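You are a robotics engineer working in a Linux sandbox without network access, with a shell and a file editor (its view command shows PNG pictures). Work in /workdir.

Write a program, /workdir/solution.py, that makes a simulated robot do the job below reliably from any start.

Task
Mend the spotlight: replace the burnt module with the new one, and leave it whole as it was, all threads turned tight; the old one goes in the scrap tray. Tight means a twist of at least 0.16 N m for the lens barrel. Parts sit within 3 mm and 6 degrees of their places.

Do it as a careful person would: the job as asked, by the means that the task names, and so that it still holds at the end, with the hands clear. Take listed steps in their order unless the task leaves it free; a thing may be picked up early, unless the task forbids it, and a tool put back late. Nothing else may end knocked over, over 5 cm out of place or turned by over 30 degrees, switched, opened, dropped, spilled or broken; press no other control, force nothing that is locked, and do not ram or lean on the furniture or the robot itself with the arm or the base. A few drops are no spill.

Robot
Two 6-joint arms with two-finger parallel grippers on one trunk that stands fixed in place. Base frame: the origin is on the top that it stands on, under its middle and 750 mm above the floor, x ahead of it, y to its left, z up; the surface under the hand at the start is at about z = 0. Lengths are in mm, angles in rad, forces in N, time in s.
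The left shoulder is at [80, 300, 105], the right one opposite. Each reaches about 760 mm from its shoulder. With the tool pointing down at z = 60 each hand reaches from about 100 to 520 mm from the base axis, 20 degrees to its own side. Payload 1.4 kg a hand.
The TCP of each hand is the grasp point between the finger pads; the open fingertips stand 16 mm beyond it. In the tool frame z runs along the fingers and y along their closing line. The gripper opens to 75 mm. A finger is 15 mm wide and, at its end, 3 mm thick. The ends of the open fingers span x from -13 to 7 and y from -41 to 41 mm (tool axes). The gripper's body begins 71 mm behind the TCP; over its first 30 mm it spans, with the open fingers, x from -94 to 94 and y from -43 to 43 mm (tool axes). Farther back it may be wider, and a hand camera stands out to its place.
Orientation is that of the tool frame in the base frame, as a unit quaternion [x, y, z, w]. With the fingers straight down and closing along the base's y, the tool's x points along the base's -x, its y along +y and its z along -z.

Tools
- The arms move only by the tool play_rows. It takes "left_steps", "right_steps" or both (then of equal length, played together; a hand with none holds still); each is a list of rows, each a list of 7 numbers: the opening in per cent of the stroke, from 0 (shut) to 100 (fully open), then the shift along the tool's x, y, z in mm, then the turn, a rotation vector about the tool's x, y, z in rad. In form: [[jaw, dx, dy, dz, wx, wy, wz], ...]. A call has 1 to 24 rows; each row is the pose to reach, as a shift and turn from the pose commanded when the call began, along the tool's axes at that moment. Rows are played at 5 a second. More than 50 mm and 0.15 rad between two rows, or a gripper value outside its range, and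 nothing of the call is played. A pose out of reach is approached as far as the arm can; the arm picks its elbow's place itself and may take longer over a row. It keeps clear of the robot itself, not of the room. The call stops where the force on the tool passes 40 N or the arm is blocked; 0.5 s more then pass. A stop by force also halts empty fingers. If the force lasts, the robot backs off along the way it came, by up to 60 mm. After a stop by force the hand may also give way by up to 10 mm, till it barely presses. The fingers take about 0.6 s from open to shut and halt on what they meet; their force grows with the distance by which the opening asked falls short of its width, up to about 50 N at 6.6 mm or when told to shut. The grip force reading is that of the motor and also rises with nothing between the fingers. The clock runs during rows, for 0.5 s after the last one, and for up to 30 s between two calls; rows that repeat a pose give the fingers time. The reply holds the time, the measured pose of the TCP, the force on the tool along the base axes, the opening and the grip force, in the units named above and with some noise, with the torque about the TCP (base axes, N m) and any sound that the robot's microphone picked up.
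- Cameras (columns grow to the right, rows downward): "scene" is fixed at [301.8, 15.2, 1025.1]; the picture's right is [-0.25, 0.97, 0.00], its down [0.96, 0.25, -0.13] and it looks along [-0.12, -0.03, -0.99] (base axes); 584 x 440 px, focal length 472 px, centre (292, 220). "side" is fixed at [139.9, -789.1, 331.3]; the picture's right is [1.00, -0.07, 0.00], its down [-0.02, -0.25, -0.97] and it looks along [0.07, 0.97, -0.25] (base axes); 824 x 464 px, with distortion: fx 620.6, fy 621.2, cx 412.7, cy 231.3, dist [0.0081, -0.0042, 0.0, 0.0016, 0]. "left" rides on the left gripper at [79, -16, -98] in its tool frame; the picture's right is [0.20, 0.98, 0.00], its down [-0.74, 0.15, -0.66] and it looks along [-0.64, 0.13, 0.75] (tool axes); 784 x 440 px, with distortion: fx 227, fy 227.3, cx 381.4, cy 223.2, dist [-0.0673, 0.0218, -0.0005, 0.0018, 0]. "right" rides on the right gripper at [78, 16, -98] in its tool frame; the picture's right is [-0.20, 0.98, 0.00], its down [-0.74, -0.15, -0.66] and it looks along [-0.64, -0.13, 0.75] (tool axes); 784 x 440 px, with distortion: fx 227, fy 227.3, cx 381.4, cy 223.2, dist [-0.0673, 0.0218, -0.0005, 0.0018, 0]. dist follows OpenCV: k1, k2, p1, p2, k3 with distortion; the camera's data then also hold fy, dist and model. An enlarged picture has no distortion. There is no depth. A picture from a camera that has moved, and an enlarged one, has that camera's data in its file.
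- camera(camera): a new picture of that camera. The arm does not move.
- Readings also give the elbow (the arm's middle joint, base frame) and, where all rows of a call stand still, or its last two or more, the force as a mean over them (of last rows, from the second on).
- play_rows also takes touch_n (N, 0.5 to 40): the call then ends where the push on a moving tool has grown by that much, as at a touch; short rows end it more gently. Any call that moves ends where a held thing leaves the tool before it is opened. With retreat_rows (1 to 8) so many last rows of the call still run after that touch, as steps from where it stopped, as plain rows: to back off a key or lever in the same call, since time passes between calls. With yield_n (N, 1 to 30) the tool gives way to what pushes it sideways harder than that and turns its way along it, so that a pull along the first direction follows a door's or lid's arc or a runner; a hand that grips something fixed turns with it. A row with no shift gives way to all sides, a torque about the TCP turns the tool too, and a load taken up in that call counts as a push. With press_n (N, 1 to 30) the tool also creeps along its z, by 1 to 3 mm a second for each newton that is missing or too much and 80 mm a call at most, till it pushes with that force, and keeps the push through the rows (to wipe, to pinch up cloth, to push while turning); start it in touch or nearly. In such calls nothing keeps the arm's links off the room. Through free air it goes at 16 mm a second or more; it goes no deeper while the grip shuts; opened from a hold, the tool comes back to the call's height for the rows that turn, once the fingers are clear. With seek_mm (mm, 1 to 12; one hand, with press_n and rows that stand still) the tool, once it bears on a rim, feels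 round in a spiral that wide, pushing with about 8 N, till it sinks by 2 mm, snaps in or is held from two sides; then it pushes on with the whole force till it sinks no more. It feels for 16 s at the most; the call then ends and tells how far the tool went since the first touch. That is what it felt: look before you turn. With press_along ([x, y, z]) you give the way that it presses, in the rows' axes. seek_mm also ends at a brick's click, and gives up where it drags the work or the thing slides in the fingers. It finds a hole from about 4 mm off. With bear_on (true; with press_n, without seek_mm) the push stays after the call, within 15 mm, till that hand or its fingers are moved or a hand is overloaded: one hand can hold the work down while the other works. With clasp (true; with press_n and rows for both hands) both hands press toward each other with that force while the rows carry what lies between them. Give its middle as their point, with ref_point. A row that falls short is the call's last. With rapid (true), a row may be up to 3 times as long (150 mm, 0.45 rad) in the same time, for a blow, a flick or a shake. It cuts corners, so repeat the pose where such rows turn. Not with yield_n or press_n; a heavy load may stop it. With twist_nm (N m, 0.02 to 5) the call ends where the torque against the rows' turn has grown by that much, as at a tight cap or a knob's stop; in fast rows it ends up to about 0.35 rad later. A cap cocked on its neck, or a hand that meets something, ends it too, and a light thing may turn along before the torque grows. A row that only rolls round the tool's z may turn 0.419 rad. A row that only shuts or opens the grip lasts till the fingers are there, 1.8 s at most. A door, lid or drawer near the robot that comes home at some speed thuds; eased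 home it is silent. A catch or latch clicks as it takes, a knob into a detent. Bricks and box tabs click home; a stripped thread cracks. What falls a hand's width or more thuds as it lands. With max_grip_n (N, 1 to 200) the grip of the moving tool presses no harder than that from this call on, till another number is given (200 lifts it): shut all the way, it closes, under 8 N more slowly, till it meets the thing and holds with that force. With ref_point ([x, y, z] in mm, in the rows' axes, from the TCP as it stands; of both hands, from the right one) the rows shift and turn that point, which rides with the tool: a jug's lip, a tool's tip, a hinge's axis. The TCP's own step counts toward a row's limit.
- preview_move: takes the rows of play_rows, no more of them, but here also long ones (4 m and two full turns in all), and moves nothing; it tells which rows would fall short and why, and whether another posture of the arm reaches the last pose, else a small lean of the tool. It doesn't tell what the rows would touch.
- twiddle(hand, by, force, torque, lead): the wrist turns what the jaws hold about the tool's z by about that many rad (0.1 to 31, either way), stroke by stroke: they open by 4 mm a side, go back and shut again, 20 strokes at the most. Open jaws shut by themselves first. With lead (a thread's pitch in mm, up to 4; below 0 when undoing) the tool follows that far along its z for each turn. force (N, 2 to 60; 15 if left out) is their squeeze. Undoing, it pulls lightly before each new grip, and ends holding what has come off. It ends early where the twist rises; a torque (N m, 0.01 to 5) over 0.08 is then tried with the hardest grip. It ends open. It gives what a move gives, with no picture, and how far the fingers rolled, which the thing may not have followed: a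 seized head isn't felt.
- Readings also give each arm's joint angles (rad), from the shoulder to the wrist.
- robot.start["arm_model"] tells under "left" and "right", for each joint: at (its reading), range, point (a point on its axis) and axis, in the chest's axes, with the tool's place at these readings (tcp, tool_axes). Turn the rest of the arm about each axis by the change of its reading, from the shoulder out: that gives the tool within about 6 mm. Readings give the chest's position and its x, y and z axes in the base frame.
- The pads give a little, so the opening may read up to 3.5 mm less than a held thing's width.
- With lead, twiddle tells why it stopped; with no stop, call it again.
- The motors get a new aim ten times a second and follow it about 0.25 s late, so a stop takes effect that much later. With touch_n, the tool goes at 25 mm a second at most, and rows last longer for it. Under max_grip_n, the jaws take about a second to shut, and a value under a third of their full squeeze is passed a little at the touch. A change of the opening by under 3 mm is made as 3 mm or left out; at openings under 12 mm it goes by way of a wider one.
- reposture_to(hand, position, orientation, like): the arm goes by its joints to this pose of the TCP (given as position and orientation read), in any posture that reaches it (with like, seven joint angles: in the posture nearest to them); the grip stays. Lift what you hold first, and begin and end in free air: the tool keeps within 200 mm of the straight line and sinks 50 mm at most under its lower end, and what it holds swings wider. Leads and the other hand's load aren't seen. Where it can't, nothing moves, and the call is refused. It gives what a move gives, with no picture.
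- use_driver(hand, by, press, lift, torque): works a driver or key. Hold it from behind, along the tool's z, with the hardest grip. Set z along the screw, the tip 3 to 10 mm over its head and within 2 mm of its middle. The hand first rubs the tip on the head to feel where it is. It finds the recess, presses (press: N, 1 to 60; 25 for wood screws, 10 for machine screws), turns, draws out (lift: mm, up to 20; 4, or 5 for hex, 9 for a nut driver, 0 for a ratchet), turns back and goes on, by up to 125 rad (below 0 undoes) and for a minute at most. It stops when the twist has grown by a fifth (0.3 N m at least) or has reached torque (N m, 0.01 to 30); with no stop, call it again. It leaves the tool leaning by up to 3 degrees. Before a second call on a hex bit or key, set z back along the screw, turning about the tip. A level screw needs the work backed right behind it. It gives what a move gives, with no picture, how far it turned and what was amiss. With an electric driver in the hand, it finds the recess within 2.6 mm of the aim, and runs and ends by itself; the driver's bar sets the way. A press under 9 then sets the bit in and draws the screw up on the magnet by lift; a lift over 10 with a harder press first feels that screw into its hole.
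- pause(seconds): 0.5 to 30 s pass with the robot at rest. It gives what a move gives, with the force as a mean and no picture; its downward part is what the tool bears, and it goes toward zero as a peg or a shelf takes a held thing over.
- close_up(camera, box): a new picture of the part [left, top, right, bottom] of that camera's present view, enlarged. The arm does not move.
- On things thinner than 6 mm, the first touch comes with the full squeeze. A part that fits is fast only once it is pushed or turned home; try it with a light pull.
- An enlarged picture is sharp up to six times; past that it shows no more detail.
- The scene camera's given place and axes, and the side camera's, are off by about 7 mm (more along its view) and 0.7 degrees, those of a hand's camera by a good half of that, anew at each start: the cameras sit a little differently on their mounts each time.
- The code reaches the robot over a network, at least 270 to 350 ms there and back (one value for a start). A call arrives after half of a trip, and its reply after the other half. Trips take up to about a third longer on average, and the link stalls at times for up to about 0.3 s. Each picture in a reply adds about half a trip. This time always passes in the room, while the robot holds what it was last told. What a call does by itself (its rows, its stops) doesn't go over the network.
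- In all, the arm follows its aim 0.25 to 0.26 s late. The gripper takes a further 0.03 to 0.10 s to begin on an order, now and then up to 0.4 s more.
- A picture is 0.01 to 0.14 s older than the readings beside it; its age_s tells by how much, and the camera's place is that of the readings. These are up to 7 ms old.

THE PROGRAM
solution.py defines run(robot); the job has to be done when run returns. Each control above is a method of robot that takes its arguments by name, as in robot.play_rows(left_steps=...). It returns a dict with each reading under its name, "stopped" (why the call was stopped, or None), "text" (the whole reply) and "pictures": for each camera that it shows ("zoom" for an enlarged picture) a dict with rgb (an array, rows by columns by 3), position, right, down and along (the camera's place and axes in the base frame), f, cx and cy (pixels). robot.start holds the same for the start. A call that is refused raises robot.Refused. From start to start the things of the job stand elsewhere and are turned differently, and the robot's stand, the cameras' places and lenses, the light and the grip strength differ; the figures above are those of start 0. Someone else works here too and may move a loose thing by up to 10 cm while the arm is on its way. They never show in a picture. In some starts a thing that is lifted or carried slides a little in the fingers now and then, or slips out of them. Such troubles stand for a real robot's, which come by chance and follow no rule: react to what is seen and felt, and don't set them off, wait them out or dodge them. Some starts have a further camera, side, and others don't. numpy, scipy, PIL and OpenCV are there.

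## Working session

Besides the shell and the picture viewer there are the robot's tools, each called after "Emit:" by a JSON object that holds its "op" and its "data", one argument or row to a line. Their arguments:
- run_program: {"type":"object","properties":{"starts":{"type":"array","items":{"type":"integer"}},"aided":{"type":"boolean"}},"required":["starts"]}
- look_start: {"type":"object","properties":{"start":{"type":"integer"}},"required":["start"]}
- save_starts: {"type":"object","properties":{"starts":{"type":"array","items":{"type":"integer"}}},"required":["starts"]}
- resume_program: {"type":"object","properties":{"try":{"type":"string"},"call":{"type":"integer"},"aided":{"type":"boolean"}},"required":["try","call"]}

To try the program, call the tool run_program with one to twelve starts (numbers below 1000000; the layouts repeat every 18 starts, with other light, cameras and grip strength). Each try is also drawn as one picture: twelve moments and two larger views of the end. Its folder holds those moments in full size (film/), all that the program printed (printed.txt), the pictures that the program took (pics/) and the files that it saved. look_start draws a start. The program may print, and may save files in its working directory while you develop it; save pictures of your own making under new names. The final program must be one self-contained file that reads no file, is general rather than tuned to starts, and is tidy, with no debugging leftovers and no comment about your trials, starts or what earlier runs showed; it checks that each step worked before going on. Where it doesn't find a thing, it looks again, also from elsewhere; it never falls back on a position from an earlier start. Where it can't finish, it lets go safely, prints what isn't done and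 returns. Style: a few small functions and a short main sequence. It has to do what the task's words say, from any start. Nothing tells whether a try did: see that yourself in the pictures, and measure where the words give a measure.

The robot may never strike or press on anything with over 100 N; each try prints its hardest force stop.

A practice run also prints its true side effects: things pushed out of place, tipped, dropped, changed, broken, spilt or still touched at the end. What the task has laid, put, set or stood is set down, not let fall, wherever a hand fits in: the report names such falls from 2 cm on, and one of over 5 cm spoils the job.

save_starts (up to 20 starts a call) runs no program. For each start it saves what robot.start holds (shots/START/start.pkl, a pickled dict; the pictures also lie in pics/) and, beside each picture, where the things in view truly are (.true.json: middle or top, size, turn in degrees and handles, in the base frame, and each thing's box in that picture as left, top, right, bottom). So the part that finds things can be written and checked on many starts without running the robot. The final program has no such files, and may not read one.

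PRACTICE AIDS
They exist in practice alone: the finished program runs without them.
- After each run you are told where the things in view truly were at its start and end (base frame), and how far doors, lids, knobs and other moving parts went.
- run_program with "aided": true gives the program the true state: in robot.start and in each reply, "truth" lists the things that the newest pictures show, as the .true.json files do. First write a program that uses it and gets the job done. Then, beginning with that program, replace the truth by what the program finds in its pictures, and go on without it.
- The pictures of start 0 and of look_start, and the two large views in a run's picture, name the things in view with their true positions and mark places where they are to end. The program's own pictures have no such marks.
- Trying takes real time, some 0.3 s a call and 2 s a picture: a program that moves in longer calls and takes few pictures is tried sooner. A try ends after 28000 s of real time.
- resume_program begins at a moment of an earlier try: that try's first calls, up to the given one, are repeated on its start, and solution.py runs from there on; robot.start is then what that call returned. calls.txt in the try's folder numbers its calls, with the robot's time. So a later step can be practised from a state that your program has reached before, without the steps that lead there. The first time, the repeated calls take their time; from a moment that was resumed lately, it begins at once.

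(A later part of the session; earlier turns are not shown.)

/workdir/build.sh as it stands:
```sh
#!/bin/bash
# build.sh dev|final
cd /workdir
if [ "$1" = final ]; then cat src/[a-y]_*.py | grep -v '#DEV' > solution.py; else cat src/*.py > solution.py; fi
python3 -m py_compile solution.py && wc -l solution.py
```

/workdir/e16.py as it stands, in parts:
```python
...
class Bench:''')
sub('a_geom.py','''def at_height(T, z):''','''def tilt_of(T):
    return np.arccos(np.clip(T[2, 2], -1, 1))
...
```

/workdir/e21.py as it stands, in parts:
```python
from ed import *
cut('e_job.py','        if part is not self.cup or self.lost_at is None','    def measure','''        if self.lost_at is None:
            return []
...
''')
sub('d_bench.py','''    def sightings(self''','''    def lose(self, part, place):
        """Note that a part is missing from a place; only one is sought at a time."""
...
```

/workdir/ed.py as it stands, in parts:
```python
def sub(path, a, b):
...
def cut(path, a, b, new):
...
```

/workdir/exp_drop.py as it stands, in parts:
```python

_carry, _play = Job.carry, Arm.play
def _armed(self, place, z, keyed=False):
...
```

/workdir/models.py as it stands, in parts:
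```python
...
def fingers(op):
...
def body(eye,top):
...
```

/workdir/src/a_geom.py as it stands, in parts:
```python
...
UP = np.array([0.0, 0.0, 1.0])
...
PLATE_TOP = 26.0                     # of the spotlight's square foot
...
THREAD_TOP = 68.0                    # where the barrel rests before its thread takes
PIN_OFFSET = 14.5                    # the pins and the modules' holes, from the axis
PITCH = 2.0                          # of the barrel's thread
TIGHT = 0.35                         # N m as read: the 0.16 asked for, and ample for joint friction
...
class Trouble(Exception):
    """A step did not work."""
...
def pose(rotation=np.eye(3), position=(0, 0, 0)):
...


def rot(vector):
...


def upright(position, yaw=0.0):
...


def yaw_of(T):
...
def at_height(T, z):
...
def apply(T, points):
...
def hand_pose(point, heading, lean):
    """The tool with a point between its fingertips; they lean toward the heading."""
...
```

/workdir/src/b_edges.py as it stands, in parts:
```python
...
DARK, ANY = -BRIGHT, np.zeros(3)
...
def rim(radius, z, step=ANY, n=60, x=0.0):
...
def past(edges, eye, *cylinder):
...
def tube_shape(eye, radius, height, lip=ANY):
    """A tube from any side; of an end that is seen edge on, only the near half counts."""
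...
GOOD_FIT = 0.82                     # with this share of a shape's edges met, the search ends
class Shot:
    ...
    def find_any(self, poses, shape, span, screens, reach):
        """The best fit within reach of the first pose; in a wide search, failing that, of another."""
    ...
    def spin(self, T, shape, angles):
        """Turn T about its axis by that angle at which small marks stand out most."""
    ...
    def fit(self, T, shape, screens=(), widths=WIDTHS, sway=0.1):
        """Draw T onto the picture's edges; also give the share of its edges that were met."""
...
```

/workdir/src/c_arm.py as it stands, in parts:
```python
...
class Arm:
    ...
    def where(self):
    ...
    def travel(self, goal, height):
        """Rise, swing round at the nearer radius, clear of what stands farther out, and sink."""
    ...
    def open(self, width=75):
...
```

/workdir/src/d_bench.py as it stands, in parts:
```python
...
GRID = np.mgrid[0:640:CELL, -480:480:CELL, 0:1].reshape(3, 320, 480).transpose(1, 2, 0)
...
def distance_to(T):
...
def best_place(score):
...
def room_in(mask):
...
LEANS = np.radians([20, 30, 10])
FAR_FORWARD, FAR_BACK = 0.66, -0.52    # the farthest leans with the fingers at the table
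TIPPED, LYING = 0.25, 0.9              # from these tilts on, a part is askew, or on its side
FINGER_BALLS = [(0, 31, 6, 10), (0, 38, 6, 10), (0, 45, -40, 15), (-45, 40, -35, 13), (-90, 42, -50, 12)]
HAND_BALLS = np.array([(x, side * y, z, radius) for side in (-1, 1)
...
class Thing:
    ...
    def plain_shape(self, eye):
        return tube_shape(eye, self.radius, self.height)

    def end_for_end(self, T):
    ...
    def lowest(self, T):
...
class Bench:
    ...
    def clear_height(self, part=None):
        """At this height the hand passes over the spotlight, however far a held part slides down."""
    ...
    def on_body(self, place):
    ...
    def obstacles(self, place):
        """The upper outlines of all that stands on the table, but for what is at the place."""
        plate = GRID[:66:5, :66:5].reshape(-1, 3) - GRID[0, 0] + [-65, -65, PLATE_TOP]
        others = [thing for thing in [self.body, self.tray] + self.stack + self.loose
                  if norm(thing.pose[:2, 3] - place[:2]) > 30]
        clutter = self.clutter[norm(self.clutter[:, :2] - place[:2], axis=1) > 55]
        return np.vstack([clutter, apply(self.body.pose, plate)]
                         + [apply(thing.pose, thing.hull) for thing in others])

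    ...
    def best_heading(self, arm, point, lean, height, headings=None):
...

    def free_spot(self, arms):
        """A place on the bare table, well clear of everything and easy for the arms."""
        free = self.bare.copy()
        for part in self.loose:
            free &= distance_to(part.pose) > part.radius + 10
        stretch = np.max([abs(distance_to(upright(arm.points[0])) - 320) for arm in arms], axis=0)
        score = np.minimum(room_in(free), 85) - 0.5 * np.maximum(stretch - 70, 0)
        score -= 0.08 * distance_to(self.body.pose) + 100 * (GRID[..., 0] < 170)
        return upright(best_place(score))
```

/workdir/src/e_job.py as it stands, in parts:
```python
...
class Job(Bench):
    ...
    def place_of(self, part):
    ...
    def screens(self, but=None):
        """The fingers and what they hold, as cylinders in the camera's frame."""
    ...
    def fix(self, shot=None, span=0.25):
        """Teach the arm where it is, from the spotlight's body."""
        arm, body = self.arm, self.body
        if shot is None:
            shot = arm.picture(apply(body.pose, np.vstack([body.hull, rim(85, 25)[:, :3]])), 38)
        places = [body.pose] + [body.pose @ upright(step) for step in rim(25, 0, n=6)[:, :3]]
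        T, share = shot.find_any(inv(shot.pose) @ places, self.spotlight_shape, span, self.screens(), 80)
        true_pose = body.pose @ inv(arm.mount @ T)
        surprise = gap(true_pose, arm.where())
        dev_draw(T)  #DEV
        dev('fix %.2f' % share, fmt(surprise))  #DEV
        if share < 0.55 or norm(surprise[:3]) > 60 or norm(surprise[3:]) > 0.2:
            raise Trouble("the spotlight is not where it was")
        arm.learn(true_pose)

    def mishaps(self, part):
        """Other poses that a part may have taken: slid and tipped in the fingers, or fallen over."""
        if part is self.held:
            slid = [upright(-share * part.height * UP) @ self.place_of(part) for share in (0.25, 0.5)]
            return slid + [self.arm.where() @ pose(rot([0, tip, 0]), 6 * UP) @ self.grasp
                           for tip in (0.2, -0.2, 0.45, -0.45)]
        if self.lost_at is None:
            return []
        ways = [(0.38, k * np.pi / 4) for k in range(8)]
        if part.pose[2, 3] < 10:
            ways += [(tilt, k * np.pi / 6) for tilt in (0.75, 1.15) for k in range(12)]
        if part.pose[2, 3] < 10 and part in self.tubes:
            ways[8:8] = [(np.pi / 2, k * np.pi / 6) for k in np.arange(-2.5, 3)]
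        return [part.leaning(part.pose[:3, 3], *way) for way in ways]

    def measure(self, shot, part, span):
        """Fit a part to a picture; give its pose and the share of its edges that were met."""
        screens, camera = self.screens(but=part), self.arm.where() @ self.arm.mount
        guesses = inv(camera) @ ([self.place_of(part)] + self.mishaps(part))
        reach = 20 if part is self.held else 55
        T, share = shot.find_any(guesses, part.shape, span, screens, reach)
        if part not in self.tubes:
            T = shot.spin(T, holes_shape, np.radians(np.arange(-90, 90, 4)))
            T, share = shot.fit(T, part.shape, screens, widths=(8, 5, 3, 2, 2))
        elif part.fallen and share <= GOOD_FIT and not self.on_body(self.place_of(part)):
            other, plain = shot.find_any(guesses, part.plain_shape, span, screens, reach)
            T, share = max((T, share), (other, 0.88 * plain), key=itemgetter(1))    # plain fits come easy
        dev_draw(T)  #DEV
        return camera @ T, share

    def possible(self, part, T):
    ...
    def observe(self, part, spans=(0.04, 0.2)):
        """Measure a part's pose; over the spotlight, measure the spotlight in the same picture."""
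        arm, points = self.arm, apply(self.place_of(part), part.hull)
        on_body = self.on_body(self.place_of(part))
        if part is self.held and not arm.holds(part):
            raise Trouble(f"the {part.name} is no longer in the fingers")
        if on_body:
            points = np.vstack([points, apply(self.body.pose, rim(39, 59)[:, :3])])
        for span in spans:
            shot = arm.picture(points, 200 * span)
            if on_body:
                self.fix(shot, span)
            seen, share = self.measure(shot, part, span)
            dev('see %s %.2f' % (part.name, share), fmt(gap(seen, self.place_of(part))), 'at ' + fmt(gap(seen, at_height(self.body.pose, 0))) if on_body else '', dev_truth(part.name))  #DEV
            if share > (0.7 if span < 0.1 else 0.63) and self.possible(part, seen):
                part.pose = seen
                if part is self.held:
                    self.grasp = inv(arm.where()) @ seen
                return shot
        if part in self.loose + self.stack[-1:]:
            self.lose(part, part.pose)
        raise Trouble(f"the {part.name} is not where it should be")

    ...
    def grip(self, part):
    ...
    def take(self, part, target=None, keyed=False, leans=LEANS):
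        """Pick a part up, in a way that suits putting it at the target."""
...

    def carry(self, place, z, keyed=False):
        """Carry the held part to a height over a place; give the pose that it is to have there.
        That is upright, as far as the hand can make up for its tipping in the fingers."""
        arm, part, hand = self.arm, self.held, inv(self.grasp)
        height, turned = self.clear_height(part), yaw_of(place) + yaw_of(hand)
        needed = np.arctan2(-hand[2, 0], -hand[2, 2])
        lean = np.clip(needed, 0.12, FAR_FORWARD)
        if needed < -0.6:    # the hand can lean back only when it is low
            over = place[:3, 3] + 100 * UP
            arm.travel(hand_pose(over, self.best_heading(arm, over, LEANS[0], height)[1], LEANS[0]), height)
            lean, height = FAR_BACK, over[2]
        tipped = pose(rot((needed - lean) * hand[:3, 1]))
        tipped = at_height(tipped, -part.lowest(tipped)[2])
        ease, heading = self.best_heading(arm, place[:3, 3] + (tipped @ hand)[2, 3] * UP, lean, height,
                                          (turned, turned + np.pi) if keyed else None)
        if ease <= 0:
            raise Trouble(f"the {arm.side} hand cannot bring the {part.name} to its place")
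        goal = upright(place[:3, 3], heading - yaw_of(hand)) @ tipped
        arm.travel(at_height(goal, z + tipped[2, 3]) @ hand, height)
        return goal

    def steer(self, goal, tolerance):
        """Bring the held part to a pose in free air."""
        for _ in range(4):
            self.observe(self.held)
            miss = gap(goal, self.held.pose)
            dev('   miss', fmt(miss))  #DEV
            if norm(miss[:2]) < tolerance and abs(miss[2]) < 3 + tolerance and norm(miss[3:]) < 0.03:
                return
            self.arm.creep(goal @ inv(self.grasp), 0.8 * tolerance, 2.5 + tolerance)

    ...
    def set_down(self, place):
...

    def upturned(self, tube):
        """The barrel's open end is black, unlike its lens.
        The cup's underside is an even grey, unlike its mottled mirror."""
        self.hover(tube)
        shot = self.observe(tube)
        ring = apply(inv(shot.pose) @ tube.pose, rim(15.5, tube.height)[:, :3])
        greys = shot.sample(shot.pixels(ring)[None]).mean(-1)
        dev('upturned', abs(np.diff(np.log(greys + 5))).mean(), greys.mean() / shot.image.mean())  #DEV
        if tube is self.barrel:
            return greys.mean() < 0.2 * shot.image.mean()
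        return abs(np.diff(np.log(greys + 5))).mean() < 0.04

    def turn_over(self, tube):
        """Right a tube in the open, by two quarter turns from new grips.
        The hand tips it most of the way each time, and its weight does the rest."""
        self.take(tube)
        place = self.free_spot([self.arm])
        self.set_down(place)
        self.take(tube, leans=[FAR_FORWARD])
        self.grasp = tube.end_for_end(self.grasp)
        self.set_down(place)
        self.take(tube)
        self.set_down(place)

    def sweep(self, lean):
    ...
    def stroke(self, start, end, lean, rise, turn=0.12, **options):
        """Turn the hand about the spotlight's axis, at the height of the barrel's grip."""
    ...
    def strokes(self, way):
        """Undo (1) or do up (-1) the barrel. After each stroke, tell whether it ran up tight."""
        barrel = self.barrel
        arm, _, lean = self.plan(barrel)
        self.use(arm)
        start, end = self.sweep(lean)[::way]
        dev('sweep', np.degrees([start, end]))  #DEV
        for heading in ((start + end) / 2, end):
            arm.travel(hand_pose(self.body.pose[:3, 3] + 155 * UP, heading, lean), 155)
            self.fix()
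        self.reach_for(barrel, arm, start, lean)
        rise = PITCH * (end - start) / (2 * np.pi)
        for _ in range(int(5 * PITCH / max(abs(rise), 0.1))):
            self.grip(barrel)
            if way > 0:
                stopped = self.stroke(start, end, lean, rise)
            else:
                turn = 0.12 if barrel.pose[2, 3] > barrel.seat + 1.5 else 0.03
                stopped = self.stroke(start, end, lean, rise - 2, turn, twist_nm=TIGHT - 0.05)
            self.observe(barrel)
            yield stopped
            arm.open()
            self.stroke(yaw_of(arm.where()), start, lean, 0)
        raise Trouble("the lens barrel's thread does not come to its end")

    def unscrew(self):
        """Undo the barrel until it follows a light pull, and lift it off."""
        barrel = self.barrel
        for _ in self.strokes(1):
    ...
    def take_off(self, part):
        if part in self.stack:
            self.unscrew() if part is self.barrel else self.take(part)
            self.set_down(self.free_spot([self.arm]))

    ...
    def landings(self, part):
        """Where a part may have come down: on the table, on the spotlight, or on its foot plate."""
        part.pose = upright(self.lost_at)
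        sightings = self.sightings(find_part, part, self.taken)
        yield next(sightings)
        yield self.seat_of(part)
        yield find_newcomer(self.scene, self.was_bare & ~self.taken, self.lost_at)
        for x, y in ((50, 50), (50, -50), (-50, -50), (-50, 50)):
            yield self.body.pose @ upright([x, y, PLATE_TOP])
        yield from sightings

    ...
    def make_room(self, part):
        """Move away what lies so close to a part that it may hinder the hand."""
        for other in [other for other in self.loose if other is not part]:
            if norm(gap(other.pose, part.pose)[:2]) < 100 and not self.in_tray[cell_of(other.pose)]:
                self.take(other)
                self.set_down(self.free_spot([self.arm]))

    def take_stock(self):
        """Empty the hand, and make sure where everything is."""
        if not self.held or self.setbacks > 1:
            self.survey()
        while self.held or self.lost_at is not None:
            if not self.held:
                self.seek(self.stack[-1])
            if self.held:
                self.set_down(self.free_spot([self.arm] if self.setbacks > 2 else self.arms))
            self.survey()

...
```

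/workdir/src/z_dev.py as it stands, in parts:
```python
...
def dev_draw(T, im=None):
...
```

```bash
cd /workdir && cat > /tmp/p.py <<'E'
from ed import *
# --- thread
sub('e_job.py','''        """Undo (1) or do up (-1) the barrel. After each stroke, tell whether it ran up tight."""
''','''        """Undo (1) or do up (-1) the barrel. After the first grip and after each stroke, tell whether
        it has run against a stop."""
''')
sub('e_job.py','''        for _ in range(int(5 * PITCH / max(abs(rise), 0.1))):
            self.grip(barrel)
            if way > 0:
                stopped = self.stroke(start, end, lean, rise)
            else:
                turn = 0.12 if barrel.pose[2, 3] > barrel.seat + 1.5 else 0.03
                stopped = self.stroke(start, end, lean, rise - 2, turn, twist_nm=TIGHT - 0.05)
            self.observe(barrel)
            yield stopped
            arm.open()
            self.stroke(yaw_of(arm.where()), start, lean, 0)
''','''        self.grip(barrel)
        yield False
        for _ in range(int(5 * PITCH / max(abs(rise), 0.1))):
            if way > 0:
                limit = TIGHT if barrel.pose[2, 3] > THREAD_TOP - 1 else 1.5
                stopped = self.stroke(start, end, lean, rise, twist_nm=limit)
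            else:
                turn = 0.12 if barrel.pose[2, 3] > barrel.seat + 1.5 else 0.03
                stopped = self.stroke(start, end, lean, rise - 2, turn, twist_nm=TIGHT - 0.05)
            self.observe(barrel)
            yield stopped
            arm.open()
            self.stroke(yaw_of(arm.where()), start, lean, 0)
            self.grip(barrel)
''')
# --- lying guesses
sub('e_job.py',"ways[8:8] = [(np.pi / 2, k * np.pi / 6) for k in np.arange(-2.5, 3)]","ways[8:8] = [(np.pi / 2, k * np.pi / 12) for k in np.arange(-5.5, 6)]")
# --- measure
cut('e_job.py','''        screens, camera = self.screens(but=part)''','''        dev_draw(T)  #DEV
        return camera @ T''','''        screens, camera = self.screens(but=part), self.arm.where() @ self.arm.mount
        guesses = inv(camera) @ ([self.place_of(part)] + self.mishaps(part))
        reach, astray = 20 if part is self.held else 55, not self.on_body(self.place_of(part))
        if astray:
            screens.append((inv(camera) @ self.body.pose, 40, PLATE_TOP, 70))
        T, share = shot.find_any(guesses, part.shape, span, screens, reach)
        if part not in self.tubes:
            T = shot.spin(T, holes_shape, np.radians(np.arange(-90, 90, 4)))
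            T, share = shot.fit(T, part.shape, screens, widths=(8, 5, 3, 2, 2))
        if part.fallen and astray and share <= GOOD_FIT and part is not self.new:
            other, plain = shot.find_any(guesses, part.plain_shape, span, screens, reach)
            T, share = max((T, share), (other, 0.92 * plain), key=itemgetter(1))    # plain fits come easy
''')
sub('e_job.py','''            raise Trouble(f"the {part.name} is no longer in the fingers")
''','''            raise Trouble(f"the {part.name} is no longer in the fingers")
        if part is self.held and self.lean_needed() < CROSSWISE:    # the camera would look down its bore
            part.pose = self.place_of(part)
            return None
''')
# --- carrying
cut('e_job.py','''    def carry(self''','''    def steer(self''','''    def lean_needed(self):
        """The lean of the hand at which the held part is upright."""
        hand = inv(self.grasp)
        return np.arctan2(-hand[2, 0], -hand[2, 2])

    def placing(self, place, keyed=False):
        """How easily the held part gets to a place, from what height, and its pose there.
        That is upright, as far as the hand can make up for its tipping in the fingers."""
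        part, hand, needed = self.held, inv(self.grasp), self.lean_needed()
        lean, height = np.clip(needed, 0.12, FAR_FORWARD), self.clear_height(part)
        if needed < CROSSWISE:
            lean, height = FAR_BACK, 100    # the hand can lean back only when it is low
        tipped = pose(rot((needed - lean) * hand[:3, 1]))
        tipped = at_height(tipped, -part.lowest(tipped)[2])
        turned = yaw_of(place) + yaw_of(hand)
        ease, heading = self.best_heading(self.arm, place[:3, 3] + (tipped @ hand)[2, 3] * UP, lean,
                                          height, (turned, turned + np.pi) if keyed else None)
        return ease, height, upright(place[:3, 3], heading - yaw_of(hand)) @ tipped

    def carry(self, place, z, keyed=False):
        """Carry the held part to a height over a place; give the pose that it is to have there."""
        arm, clear = self.arm, self.clear_height(self.held)
        ease, height, goal = self.placing(place, keyed)
        if ease <= 0:
            raise Trouble(f"the {arm.side} hand cannot bring the {self.held.name} to its place")
        if height < clear:
            over = place[:3, 3] + height * UP
            arm.travel(hand_pose(over, self.best_heading(arm, over, LEANS[0], clear)[1], LEANS[0]), clear)
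        arm.travel(at_height(goal, z + goal[2, 3] - place[2, 3]) @ inv(self.grasp), height)
        return goal

''')
sub('e_job.py','''    def upturned(self, tube):''','''    def set_aside(self, arms=None):
        """Set the held part down at a free spot that suits the hand and, by preference, the arms."""
        for place in self.free_spots(arms or [self.arm]):
            if self.placing(place)[0] > 0.2 + 0.15 * self.setbacks * self.chance.random() ** 3:
                return self.set_down(place)
        raise Trouble(f"there is no room to set the {self.held.name} down")

    def upturned(self, tube):''')
sub('e_job.py','''        self.take(tube)
        place = self.free_spot([self.arm])
        self.set_down(place)
        self.take(tube, leans=[FAR_FORWARD])
        self.grasp = tube.end_for_end(self.grasp)
        self.set_down(place)
        self.take(tube)
        self.set_down(place)
''','''        self.take(tube)
        self.set_aside()
        self.take(tube, leans=[FAR_FORWARD])
        self.grasp = tube.end_for_end(self.grasp)
        self.set_aside()
        self.take(tube)
        self.set_aside()
''')
sub('e_job.py','''else self.take(part)
            self.set_down(self.free_spot([self.arm]))''','''else self.take(part)
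            self.set_aside()''')
sub('e_job.py','''                self.take(other)
                self.set_down(self.free_spot([self.arm]))''','''                self.take(other)
                self.set_aside()''')
sub('e_job.py','''self.set_down(self.free_spot([self.arm] if self.setbacks > 2 else self.arms))''','''self.set_aside(self.arms)''')
cut('d_bench.py','''    def free_spot(self''',None,'') if False else None
s=open('src/d_bench.py').read()
i=s.index('    def free_spot(self')
s=s[:i]+'''    def free_spots(self, arms):
        """Places on the bare table, best first: well clear of everything and easy for the arms."""
        free = self.bare.copy()
        for part in self.loose:
            free &= distance_to(part.pose) > part.radius + 10
        room = room_in(free)
        stretch = np.max([abs(distance_to(upright(arm.points[0])) - 320) for arm in arms], axis=0)
        score = np.minimum(room, 85) - 0.5 * np.maximum(stretch - 70, 0)
        score -= 0.08 * distance_to(self.body.pose) + 100 * (GRID[..., 0] < 170) + 1000 * (room < 40)
        while score.max() > -1000:
            place = upright(best_place(score))
            yield place
            score[distance_to(place) < 35] = -1000


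'''
open('src/d_bench.py','w').write(s)
sub('d_bench.py','''TIPPED, LYING = 0.25, 0.9              # from these tilts on, a part is askew, or on its side
''','''CROSSWISE = -0.6                       # a held part that needs more lean back lies across the hand
TIPPED, LYING = 0.25, 0.9              # from these tilts on, a part is askew, or on its side
''')
sub('d_bench.py','''        return np.vstack([clutter, apply(self.body.pose, plate)]
''','''        feet = [rim(50, 130, n=24)[:, :3] + arm.points[0] * [1, 1, 0] for arm in self.arms]
        return np.vstack([clutter, apply(self.body.pose, plate), *feet]
''')
sub('d_bench.py','''        return tube_shape(eye, self.radius, self.height)
''','''        """Its outer wall alone, which looks alike from both ends."""
        return tube_shape(eye, self.radius, MODULE_WALL if self.shape is burnt_shape else self.height)
''')
sub('a_geom.py','''PITCH = 2.0 ''','''MODULE_WALL = 11.0                   # the height of a module without its dome
PITCH = 2.0 ''')
E
cat ed.py; PYTHONPATH=/workdir python3 /tmp/p.py; ./build.sh dev; sed -n '/def measure/,/def possible/p' src/e_job.py; grep -n "free_spot" src/*.py; grep -n "11\b" src/a_geom.py src/b_edges.py
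```

```text
def sub(path, a, b):
    path='/workdir/src/'+path; s=open(path).read(); assert s.count(a)==1,(path,a,s.count(a)); open(path,'w').write(s.replace(a,b))
def cut(path, a, b, new):
    path='/workdir/src/'+path; s=open(path).read(); i=s.index(a); j=s.index(b,i) if b else len(s); open(path,'w').write(s[:i]+new+s[j:])
1432 solution.py
    def measure(self, shot, part, span):
        """Fit a part to a picture; give its pose and the share of its edges that were met."""
        screens, camera = self.screens(but=part), self.arm.where() @ self.arm.mount
        guesses = inv(camera) @ ([self.place_of(part)] + self.mishaps(part))
        reach, astray = 20 if part is self.held else 55, not self.on_body(self.place_of(part))
        if astray:
            screens.append((inv(camera) @ self.body.pose, 40, PLATE_TOP, 70))
        T, share = shot.find_any(guesses, part.shape, span, screens, reach)
        if part not in self.tubes:
            T = shot.spin(T, holes_shape, np.radians(np.arange(-90, 90, 4)))
            T, share = shot.fit(T, part.shape, screens, widths=(8, 5, 3, 2, 2))
        if part.fallen and astray and share <= GOOD_FIT and part is not self.new:
            other, plain = shot.find_any(guesses, part.plain_shape, span, screens, reach)
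            T, share = max((T, share), (other, 0.92 * plain), key=itemgetter(1))    # plain fits come easy
        dev_draw(T)  #DEV
        return camera @ T, share

    def possible(self, part, T):
src/d_bench.py:334:    def free_spots(self, arms):
src/e_job.py:233:        for place in self.free_spots(arms or [self.arm]):
src/a_geom.py:22:MODULE_WALL = 11.0                   # the height of a module without its dome
src/b_edges.py:80:    holes = [rim(2.1, 11, DARK, 16, x) for x in (-PIN_OFFSET, PIN_OFFSET)]
src/b_edges.py:81:    return past(np.vstack(holes), eye, 10.6, 11.2, 17.5)
src/b_edges.py:86:                      past(rim(19, 11, top), eye, 10.6, 11.2, 17.5), holes_shape(eye),
```

```bash
cd /workdir && cat > /tmp/p.py <<'E'
from ed import *
sub('e_job.py','''        for x, y in ((50, 50), (50, -50), (-50, -50), (-50, 50)):
            yield self.body.pose @ upright([x, y, PLATE_TOP])
''','''        for point in rim(58, PLATE_TOP, n=8)[:, :3]:
            yield self.body.pose @ upright(point)
''')
sub('b_edges.py','rim(2.1, 11, DARK','rim(2.1, MODULE_WALL, DARK')
sub('b_edges.py','past(rim(19, 11, top)','past(rim(19, MODULE_WALL, top)')
E
PYTHONPATH=/workdir python3 /tmp/p.py; ./build.sh dev; cat exp_drop.py >> solution.py; python3 -m py_compile solution.py
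```

```text
1432 solution.py
```

Emit:
{"op": "run_program", "data": {
  "starts": [100,101,102,106,108,109,110,112,113,114,115,116],
  "aided": true
}}

```text
start 100: the program ran to its end; ended at 2500 s after 635 calls; force stops 0; side effects: none; picture: runs/051_start100/film.png
truly, at the start (base frame, mm): spotlight body middle [339.0, -89.0, 41.0], turned -59.0 degrees; new module middle [405.0, -239.0, 9.0], turned -118.0 degrees; reflector cup middle [339.0, -89.0, 96.0], turned -59.0 degrees; lens barrel middle [339.0, -89.0, 91.0], turned -59.0 degrees; burnt module middle [339.0, -89.0, 83.0], turned -59.0 degrees; scrap top [305.0, 190.0, 4.0], turned -87.0 degrees; scrap tray middle [305.0, 190.0, 14.0], turned -87.0 degrees; leaflet middle [594.0, -67.0, 133.0], turned -99.0 degrees; blue tote middle [675.0, -500.0, 50.0], turned -91.0 degrees
truly, at the end (base frame, mm): spotlight body middle [339.0, -89.0, 41.0], turned -59.0 degrees; new module middle [392.0, -195.0, 9.0], turned 129.0 degrees; reflector cup middle [322.0, -303.0, 11.0], turned -98.0 degrees; lens barrel middle [431.0, -341.0, 29.0], turned -153.0 degrees; burnt module middle [310.0, 192.0, 13.0], turned -44.0 degrees; scrap top [305.0, 190.0, 4.0], turned -87.0 degrees; scrap tray middle [305.0, 190.0, 14.0], turned -87.0 degrees; blue tote middle [675.0, -500.0, 50.0], turned -91.0 degrees
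Setback: DROPPED
Setback: DROPPED
Setback: the burnt module is not where it should be
Setback: DROPPED
Setback: the new module is not to be found
Setback: the new module is not to be found
Setback: the new module is not to be found
Setback: the new module is not to be found
Setback: the new module is not to be found
Setback: the new module is not to be found
Setback: the new module is not to be found
Not done: put_on new module, put_on reflector cup, screw_on lens barrel, scrap burnt module

start 101: the program ran to its end; ended at 865 s after 295 calls; force stops 0; side effects: none; picture: runs/051_start101/film.png
truly, at the start (base frame, mm): spotlight body middle [214.0, 9.0, 41.0], turned -105.0 degrees; new module middle [383.0, -103.0, 9.0], turned -104.0 degrees; reflector cup middle [214.0, 9.0, 96.0], turned -105.0 degrees; lens barrel middle [214.0, 9.0, 91.0], turned -105.0 degrees; burnt module middle [214.0, 9.0, 83.0], turned -105.0 degrees; scrap top [305.0, 190.0, 4.0], turned -87.0 degrees; scrap tray middle [305.0, 190.0, 14.0], turned -87.0 degrees; leaflet middle [602.0, 56.0, 133.0], turned -99.0 degrees; blue tote middle [675.0, -500.0, 50.0], turned -91.0 degrees
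truly, at the end (base frame, mm): spotlight body middle [214.0, 9.0, 41.0], turned -105.0 degrees; new module middle [383.0, -103.0, 9.0], turned -104.0 degrees; reflector cup middle [320.0, 346.0, 11.0], turned -31.0 degrees; lens barrel middle [376.0, 30.0, 29.0], turned -123.0 degrees; burnt module middle [254.0, 444.0, 9.0], turned -134.0 degrees; scrap top [305.0, 192.0, 4.0], turned -88.0 degrees; scrap tray middle [305.0, 192.0, 14.0], turned -88.0 degrees; blue tote middle [675.0, -500.0, 50.0], turned -91.0 degrees
Setback: DROPPED
Setback: the burnt module is not where it should be
Setback: the burnt module is not where it should be
Setback: the burnt module is not where it should be
Setback: the burnt module is not where it should be
Setback: the burnt module does not come to rest at its place
Setback: the burnt module does not come to rest at its place
Setback: the burnt module does not come to rest at its place
Not done: scrap burnt module, put_on new module, put_on reflector cup, screw_on lens barrel, scrap burnt module

start 102: the program ran to its end; ended at 1011 s after 435 calls; force stops 0; side effects: none; picture: runs/051_start102/film.png
truly, at the start (base frame, mm): spotlight body middle [294.0, 62.0, 41.0], turned -14.0 degrees; new module middle [216.0, -159.0, 9.0], turned 75.0 degrees; reflector cup middle [294.0, 62.0, 96.0], turned -14.0 degrees; lens barrel middle [294.0, 62.0, 91.0], turned -14.0 degrees; burnt module middle [294.0, 62.0, 83.0], turned -14.0 degrees; scrap top [255.0, 290.0, 4.0], turned -87.0 degrees; scrap tray middle [255.0, 290.0, 14.0], turned -87.0 degrees; blue tote middle [625.0, -400.0, 50.0], turned -91.0 degrees; leaflet middle [626.0, -7.0, 133.0], turned -83.0 degrees
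truly, at the end (base frame, mm): spotlight body middle [294.0, 62.0, 41.0], turned -14.0 degrees; new module middle [295.0, 62.0, 83.0], turned 166.0 degrees; reflector cup middle [295.0, 62.0, 96.0], turned 2.0 degrees; lens barrel middle [294.0, 62.0, 91.0], turned -74.0 degrees; burnt module middle [266.0, 276.0, 13.0], turned 4.0 degrees; scrap top [255.0, 290.0, 4.0], turned -87.0 degrees; scrap tray middle [255.0, 290.0, 14.0], turned -87.0 degrees; blue tote middle [625.0, -400.0, 50.0], turned -91.0 degrees
Setback: DROPPED
Setback: the part slipped from the left hand
Setback: the part slipped from the left hand
Setback: the part slipped from the left hand

start 106: the program ran to its end; ended at 1294 s after 615 calls; force stops 0; side effects: none; picture: runs/051_start106/film.png
truly, at the start (base frame, mm): spotlight body middle [359.0, 42.0, 41.0], turned -136.0 degrees; new module middle [250.0, -205.0, 9.0], turned -159.0 degrees; reflector cup middle [359.0, 42.0, 96.0], turned -136.0 degrees; lens barrel middle [359.0, 42.0, 91.0], turned -136.0 degrees; burnt module middle [359.0, 42.0, 83.0], turned -136.0 degrees; scrap top [305.0, 290.0, 4.0], turned -87.0 degrees; scrap tray middle [305.0, 290.0, 14.0], turned -87.0 degrees; blue tote middle [675.0, -400.0, 50.0], turned -91.0 degrees; leaflet middle [669.0, 31.0, 133.0], turned -100.0 degrees
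truly, at the end (base frame, mm): spotlight body middle [359.0, 42.0, 41.0], turned -136.0 degrees; new module middle [359.0, 42.0, 83.0], turned -137.0 degrees; reflector cup middle [359.0, 42.0, 96.0], turned -172.0 degrees; lens barrel middle [359.0, 42.0, 91.0], turned -25.0 degrees; burnt module middle [309.0, 291.0, 13.0], turned -98.0 degrees; scrap top [305.0, 290.0, 4.0], turned -87.0 degrees; scrap tray middle [305.0, 290.0, 14.0], turned -87.0 degrees; blue tote middle [675.0, -400.0, 50.0], turned -91.0 degrees
Setback: DROPPED
Setback: DROPPED
Setback: the reflector cup is not where it should be
Setback: DROPPED
Setback: the lens barrel was upside down

start 108: the program ran to its end; ended at 1102 s after 300 calls; force stops 0; side effects: none; picture: runs/051_start108/film.png
truly, at the start (base frame, mm): spotlight body middle [235.0, 17.0, 41.0], turned -67.0 degrees; new module middle [192.0, -181.0, 9.0], turned -35.0 degrees; reflector cup middle [235.0, 17.0, 96.0], turned -67.0 degrees; lens barrel middle [235.0, 17.0, 91.0], turned -67.0 degrees; burnt module middle [235.0, 17.0, 83.0], turned -67.0 degrees; scrap top [255.0, 290.0, 4.0], turned -87.0 degrees; scrap tray middle [255.0, 290.0, 14.0], turned -87.0 degrees; blue tote middle [625.0, -400.0, 50.0], turned -91.0 degrees; leaflet middle [570.0, 91.0, 133.0], turned -76.0 degrees
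truly, at the end (base frame, mm): spotlight body middle [235.0, 17.0, 41.0], turned -67.0 degrees; new module middle [192.0, -181.0, 9.0], turned -35.0 degrees; reflector cup middle [235.0, 18.0, 96.0], turned -68.0 degrees; lens barrel middle [414.0, 168.0, 27.0], turned 150.0 degrees; burnt module middle [235.0, 17.0, 83.0], turned -67.0 degrees; scrap top [255.0, 290.0, 4.0], turned -87.0 degrees; scrap tray middle [255.0, 290.0, 14.0], turned -87.0 degrees; blue tote middle [625.0, -400.0, 50.0], turned -91.0 degrees
Setback: DROPPED
Setback: the lens barrel is not where it should be
Setback: the lens barrel is not where it should be
Setback: the lens barrel is not to be found
Setback: the lens barrel is not to be found
Setback: the lens barrel is not to be found
Setback: the lens barrel is not where it should be
Setback: the lens barrel is not where it should be
Not done: take_off lens barrel, take_off reflector cup, scrap burnt module, put_on new module, put_on reflector cup, screw_on lens barrel, scrap burnt module

start 109: the program ran to its end; ended at 2650 s after 626 calls; force stops 0; side effects: none; picture: runs/051_start109/film.png
truly, at the start (base frame, mm): spotlight body middle [155.0, -66.0, 41.0], turned -50.0 degrees; new module middle [218.0, -205.0, 9.0], turned -7.0 degrees; reflector cup middle [155.0, -66.0, 96.0], turned -50.0 degrees; lens barrel middle [155.0, -66.0, 91.0], turned -50.0 degrees; burnt module middle [155.0, -66.0, 83.0], turned -50.0 degrees; scrap top [205.0, 140.0, 4.0], turned -87.0 degrees; scrap tray middle [205.0, 140.0, 14.0], turned -87.0 degrees; leaflet middle [430.0, -43.0, 133.0], turned -77.0 degrees; blue tote middle [575.0, -550.0, 50.0], turned -91.0 degrees
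truly, at the end (base frame, mm): spotlight body middle [155.0, -66.0, 41.0], turned -50.0 degrees; new module middle [218.0, -205.0, 9.0], turned -7.0 degrees; reflector cup middle [328.0, -340.0, 11.0], turned -125.0 degrees; lens barrel middle [162.0, -193.0, 29.0], turned -12.0 degrees; burnt module middle [203.0, 134.0, 13.0], turned -16.0 degrees; scrap top [205.0, 140.0, 4.0], turned -87.0 degrees; blue tote middle [575.0, -550.0, 50.0], turned -91.0 degrees; scrap tray middle [205.0, 140.0, 14.0], turned -87.0 degrees
Setback: DROPPED
Setback: DROPPED
Setback: DROPPED
Setback: the new module is not where it should be
Setback: the new module is not to be found
Setback: the new module is not to be found
Setback: the new module is not to be found
Setback: the new module is not to be found
Setback: the new module is not to be found
Setback: the new module is not to be found
Setback: the new module is not to be found
Not done: put_on new module, put_on reflector cup, screw_on lens barrel, scrap burnt module

start 110: the program ran to its end; ended at 1033 s after 506 calls; force stops 0; side effects: none; picture: runs/051_start110/film.png
truly, at the start (base frame, mm): spotlight body middle [363.0, -54.0, 41.0], turned -63.0 degrees; new module middle [355.0, -259.0, 9.0], turned -86.0 degrees; reflector cup middle [363.0, -54.0, 96.0], turned -63.0 degrees; lens barrel middle [363.0, -54.0, 91.0], turned -63.0 degrees; burnt module middle [363.0, -54.0, 83.0], turned -63.0 degrees; scrap top [305.0, 140.0, 4.0], turned -87.0 degrees; scrap tray middle [305.0, 140.0, 14.0], turned -87.0 degrees; leaflet middle [612.0, -120.0, 133.0], turned -93.0 degrees; blue tote middle [675.0, -550.0, 50.0], turned -91.0 degrees
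truly, at the end (base frame, mm): spotlight body middle [363.0, -54.0, 41.0], turned -63.0 degrees; new module middle [363.0, -54.0, 83.0], turned -63.0 degrees; reflector cup middle [363.0, -54.0, 96.0], turned -62.0 degrees; lens barrel middle [363.0, -54.0, 91.0], turned -109.0 degrees; burnt module middle [308.0, 142.0, 13.0], turned 90.0 degrees; scrap top [305.0, 140.0, 4.0], turned -87.0 degrees; scrap tray middle [305.0, 140.0, 14.0], turned -87.0 degrees; blue tote middle [675.0, -550.0, 50.0], turned -91.0 degrees
Setback: DROPPED
Setback: DROPPED
Setback: DROPPED
Setback: DROPPED

start 112: the program ran to its end; ended at 935 s after 346 calls; force stops 0; side effects: none; picture: runs/051_start112/film.png
truly, at the start (base frame, mm): spotlight body middle [274.0, -203.0, 41.0], turned -104.0 degrees; new module middle [316.0, 16.0, 9.0], turned 176.0 degrees; reflector cup middle [274.0, -203.0, 96.0], turned -104.0 degrees; lens barrel middle [274.0, -203.0, 91.0], turned -104.0 degrees; burnt module middle [274.0, -203.0, 83.0], turned -104.0 degrees; scrap top [255.0, 190.0, 4.0], turned -87.0 degrees; scrap tray middle [255.0, 190.0, 14.0], turned -87.0 degrees; blue tote middle [625.0, -500.0, 50.0], turned -91.0 degrees; leaflet middle [642.0, 0.0, 133.0], turned -85.0 degrees
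truly, at the end (base frame, mm): spotlight body middle [274.0, -203.0, 41.0], turned -104.0 degrees; new module middle [274.0, -203.0, 83.0], turned 77.0 degrees; reflector cup middle [384.0, -240.0, 20.0], turned -105.0 degrees; lens barrel middle [230.0, -49.0, 29.0], turned 135.0 degrees; burnt module middle [256.0, 203.0, 13.0], turned -60.0 degrees; scrap top [255.0, 190.0, 4.0], turned -87.0 degrees; scrap tray middle [255.0, 190.0, 14.0], turned -87.0 degrees; blue tote middle [625.0, -500.0, 50.0], turned -91.0 degrees
Setback: DROPPED
Setback: the part slipped from the right hand
Setback: DROPPED
Setback: the part slipped from the right hand
Setback: no hand can get at the reflector cup
Setback: the reflector cup is not in sight
Setback: no hand can get at the reflector cup
Setback: the reflector cup is not in sight
Setback: no hand can get at the reflector cup
Setback: the reflector cup is not in sight
Setback: no hand can get at the reflector cup
Not done: put_on reflector cup, screw_on lens barrel, scrap burnt module

start 113: the program ran to its end; ended at 2007 s after 843 calls; force stops 0; side effects: none; picture: runs/051_start113/film.png
truly, at the start (base frame, mm): spotlight body middle [157.0, 0.0, 41.0], turned -137.0 degrees; new module middle [286.0, -195.0, 9.0], turned -151.0 degrees; reflector cup middle [157.0, 0.0, 96.0], turned -137.0 degrees; lens barrel middle [157.0, 0.0, 91.0], turned -137.0 degrees; burnt module middle [157.0, 0.0, 83.0], turned -137.0 degrees; scrap top [255.0, 240.0, 4.0], turned -87.0 degrees; scrap tray middle [255.0, 240.0, 14.0], turned -87.0 degrees; leaflet middle [546.0, 127.0, 133.0], turned -106.0 degrees; blue tote middle [625.0, -450.0, 50.0], turned -91.0 degrees
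truly, at the end (base frame, mm): spotlight body middle [157.0, 0.0, 41.0], turned -137.0 degrees; new module middle [157.0, 0.0, 83.0], turned -137.0 degrees; reflector cup middle [157.0, 0.0, 96.0], turned 102.0 degrees; lens barrel middle [157.0, 0.0, 91.0], turned -101.0 degrees; burnt module middle [245.0, 239.0, 13.0], turned -58.0 degrees; scrap top [255.0, 240.0, 4.0], turned -87.0 degrees; scrap tray middle [255.0, 240.0, 14.0], turned -87.0 degrees; blue tote middle [625.0, -450.0, 50.0], turned -91.0 degrees; leaflet middle [546.0, 127.0, 133.0], turned -106.0 degrees
Setback: DROPPED
Setback: the right arm did not get where it was sent
Setback: the right arm did not get where it was sent
Setback: the right arm did not get where it was sent
Setback: the right arm did not get where it was sent
Setback: DROPPED
Setback: DROPPED
Setback: DROPPED
Setback: the reflector cup was upside down
Setback: the part slipped from the right hand
Setback: the lens barrel is not where it should be
Setback: the lens barrel is not where it should be
Setback: the lens barrel is not where it should be
Setback: the lens barrel was upside down

start 114: the program ran to its end; ended at 839 s after 381 calls; force stops 0; side effects: none; picture: runs/051_start114/film.png
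truly, at the start (base frame, mm): spotlight body middle [264.0, -79.0, 41.0], turned -87.0 degrees; new module middle [294.0, -197.0, 9.0], turned -170.0 degrees; reflector cup middle [264.0, -79.0, 96.0], turned -87.0 degrees; lens barrel middle [264.0, -79.0, 91.0], turned -87.0 degrees; burnt module middle [264.0, -79.0, 83.0], turned -87.0 degrees; scrap top [255.0, 140.0, 4.0], turned -87.0 degrees; scrap tray middle [255.0, 140.0, 14.0], turned -87.0 degrees; leaflet middle [565.0, 14.0, 133.0], turned -104.0 degrees; blue tote middle [625.0, -550.0, 50.0], turned -91.0 degrees
truly, at the end (base frame, mm): spotlight body middle [264.0, -79.0, 41.0], turned -87.0 degrees; new module middle [264.0, -78.0, 83.0], turned 93.0 degrees; reflector cup middle [264.0, -78.0, 96.0], turned -87.0 degrees; lens barrel middle [264.0, -79.0, 91.0], turned -123.0 degrees; burnt module middle [255.0, 145.0, 13.0], turned -91.0 degrees; scrap top [255.0, 140.0, 4.0], turned -87.0 degrees; scrap tray middle [255.0, 140.0, 14.0], turned -87.0 degrees; blue tote middle [625.0, -550.0, 50.0], turned -91.0 degrees
Setback: DROPPED
Setback: DROPPED

start 115: the program ran to its end; ended at 1107 s after 479 calls; force stops 0; side effects: none; picture: runs/051_start115/film.png
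truly, at the start (base frame, mm): spotlight body middle [364.0, -111.0, 41.0], turned -63.0 degrees; new module middle [239.0, -255.0, 9.0], turned -54.0 degrees; reflector cup middle [364.0, -111.0, 96.0], turned -63.0 degrees; lens barrel middle [364.0, -111.0, 91.0], turned -63.0 degrees; burnt module middle [364.0, -111.0, 83.0], turned -63.0 degrees; scrap top [305.0, 140.0, 4.0], turned -87.0 degrees; scrap tray middle [305.0, 140.0, 14.0], turned -87.0 degrees; leaflet middle [607.0, -154.0, 133.0], turned -95.0 degrees; blue tote middle [675.0, -550.0, 50.0], turned -91.0 degrees
truly, at the end (base frame, mm): spotlight body middle [364.0, -111.0, 41.0], turned -63.0 degrees; new module middle [364.0, -111.0, 83.0], turned -63.0 degrees; reflector cup middle [364.0, -111.0, 96.0], turned 65.0 degrees; lens barrel middle [364.0, -111.0, 91.0], turned -20.0 degrees; burnt module middle [304.0, 151.0, 13.0], turned -33.0 degrees; scrap top [305.0, 140.0, 4.0], turned -87.0 degrees; scrap tray middle [305.0, 140.0, 14.0], turned -87.0 degrees; blue tote middle [675.0, -550.0, 50.0], turned -91.0 degrees
Setback: DROPPED
Setback: DROPPED
Setback: DROPPED
Setback: the reflector cup is not where it should be
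Setback: DROPPED

start 116: the program ran to its end; ended at 1339 s after 592 calls; force stops 0; side effects: none; picture: runs/051_start116/film.png
truly, at the start (base frame, mm): spotlight body middle [295.0, -54.0, 41.0], turned -84.0 degrees; new module middle [283.0, -182.0, 9.0], turned 130.0 degrees; reflector cup middle [295.0, -54.0, 96.0], turned -84.0 degrees; lens barrel middle [295.0, -54.0, 91.0], turned -84.0 degrees; burnt module middle [295.0, -54.0, 83.0], turned -84.0 degrees; scrap top [305.0, 190.0, 4.0], turned -87.0 degrees; scrap tray middle [305.0, 190.0, 14.0], turned -87.0 degrees; leaflet middle [543.0, -75.0, 133.0], turned -91.0 degrees; blue tote middle [675.0, -500.0, 50.0], turned -91.0 degrees
truly, at the end (base frame, mm): spotlight body middle [295.0, -54.0, 41.0], turned -84.0 degrees; new module middle [295.0, -54.0, 83.0], turned 95.0 degrees; reflector cup middle [295.0, -54.0, 96.0], turned -57.0 degrees; lens barrel middle [295.0, -54.0, 91.0], turned -42.0 degrees; burnt module middle [304.0, 191.0, 13.0], turned -53.0 degrees; scrap top [305.0, 190.0, 4.0], turned -87.0 degrees; scrap tray middle [305.0, 190.0, 14.0], turned -87.0 degrees; blue tote middle [675.0, -500.0, 50.0], turned -91.0 degrees
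Setback: DROPPED
Setback: the lens barrel was upside down
Setback: the left arm did not get where it was sent
Setback: the lens barrel was upside down
```

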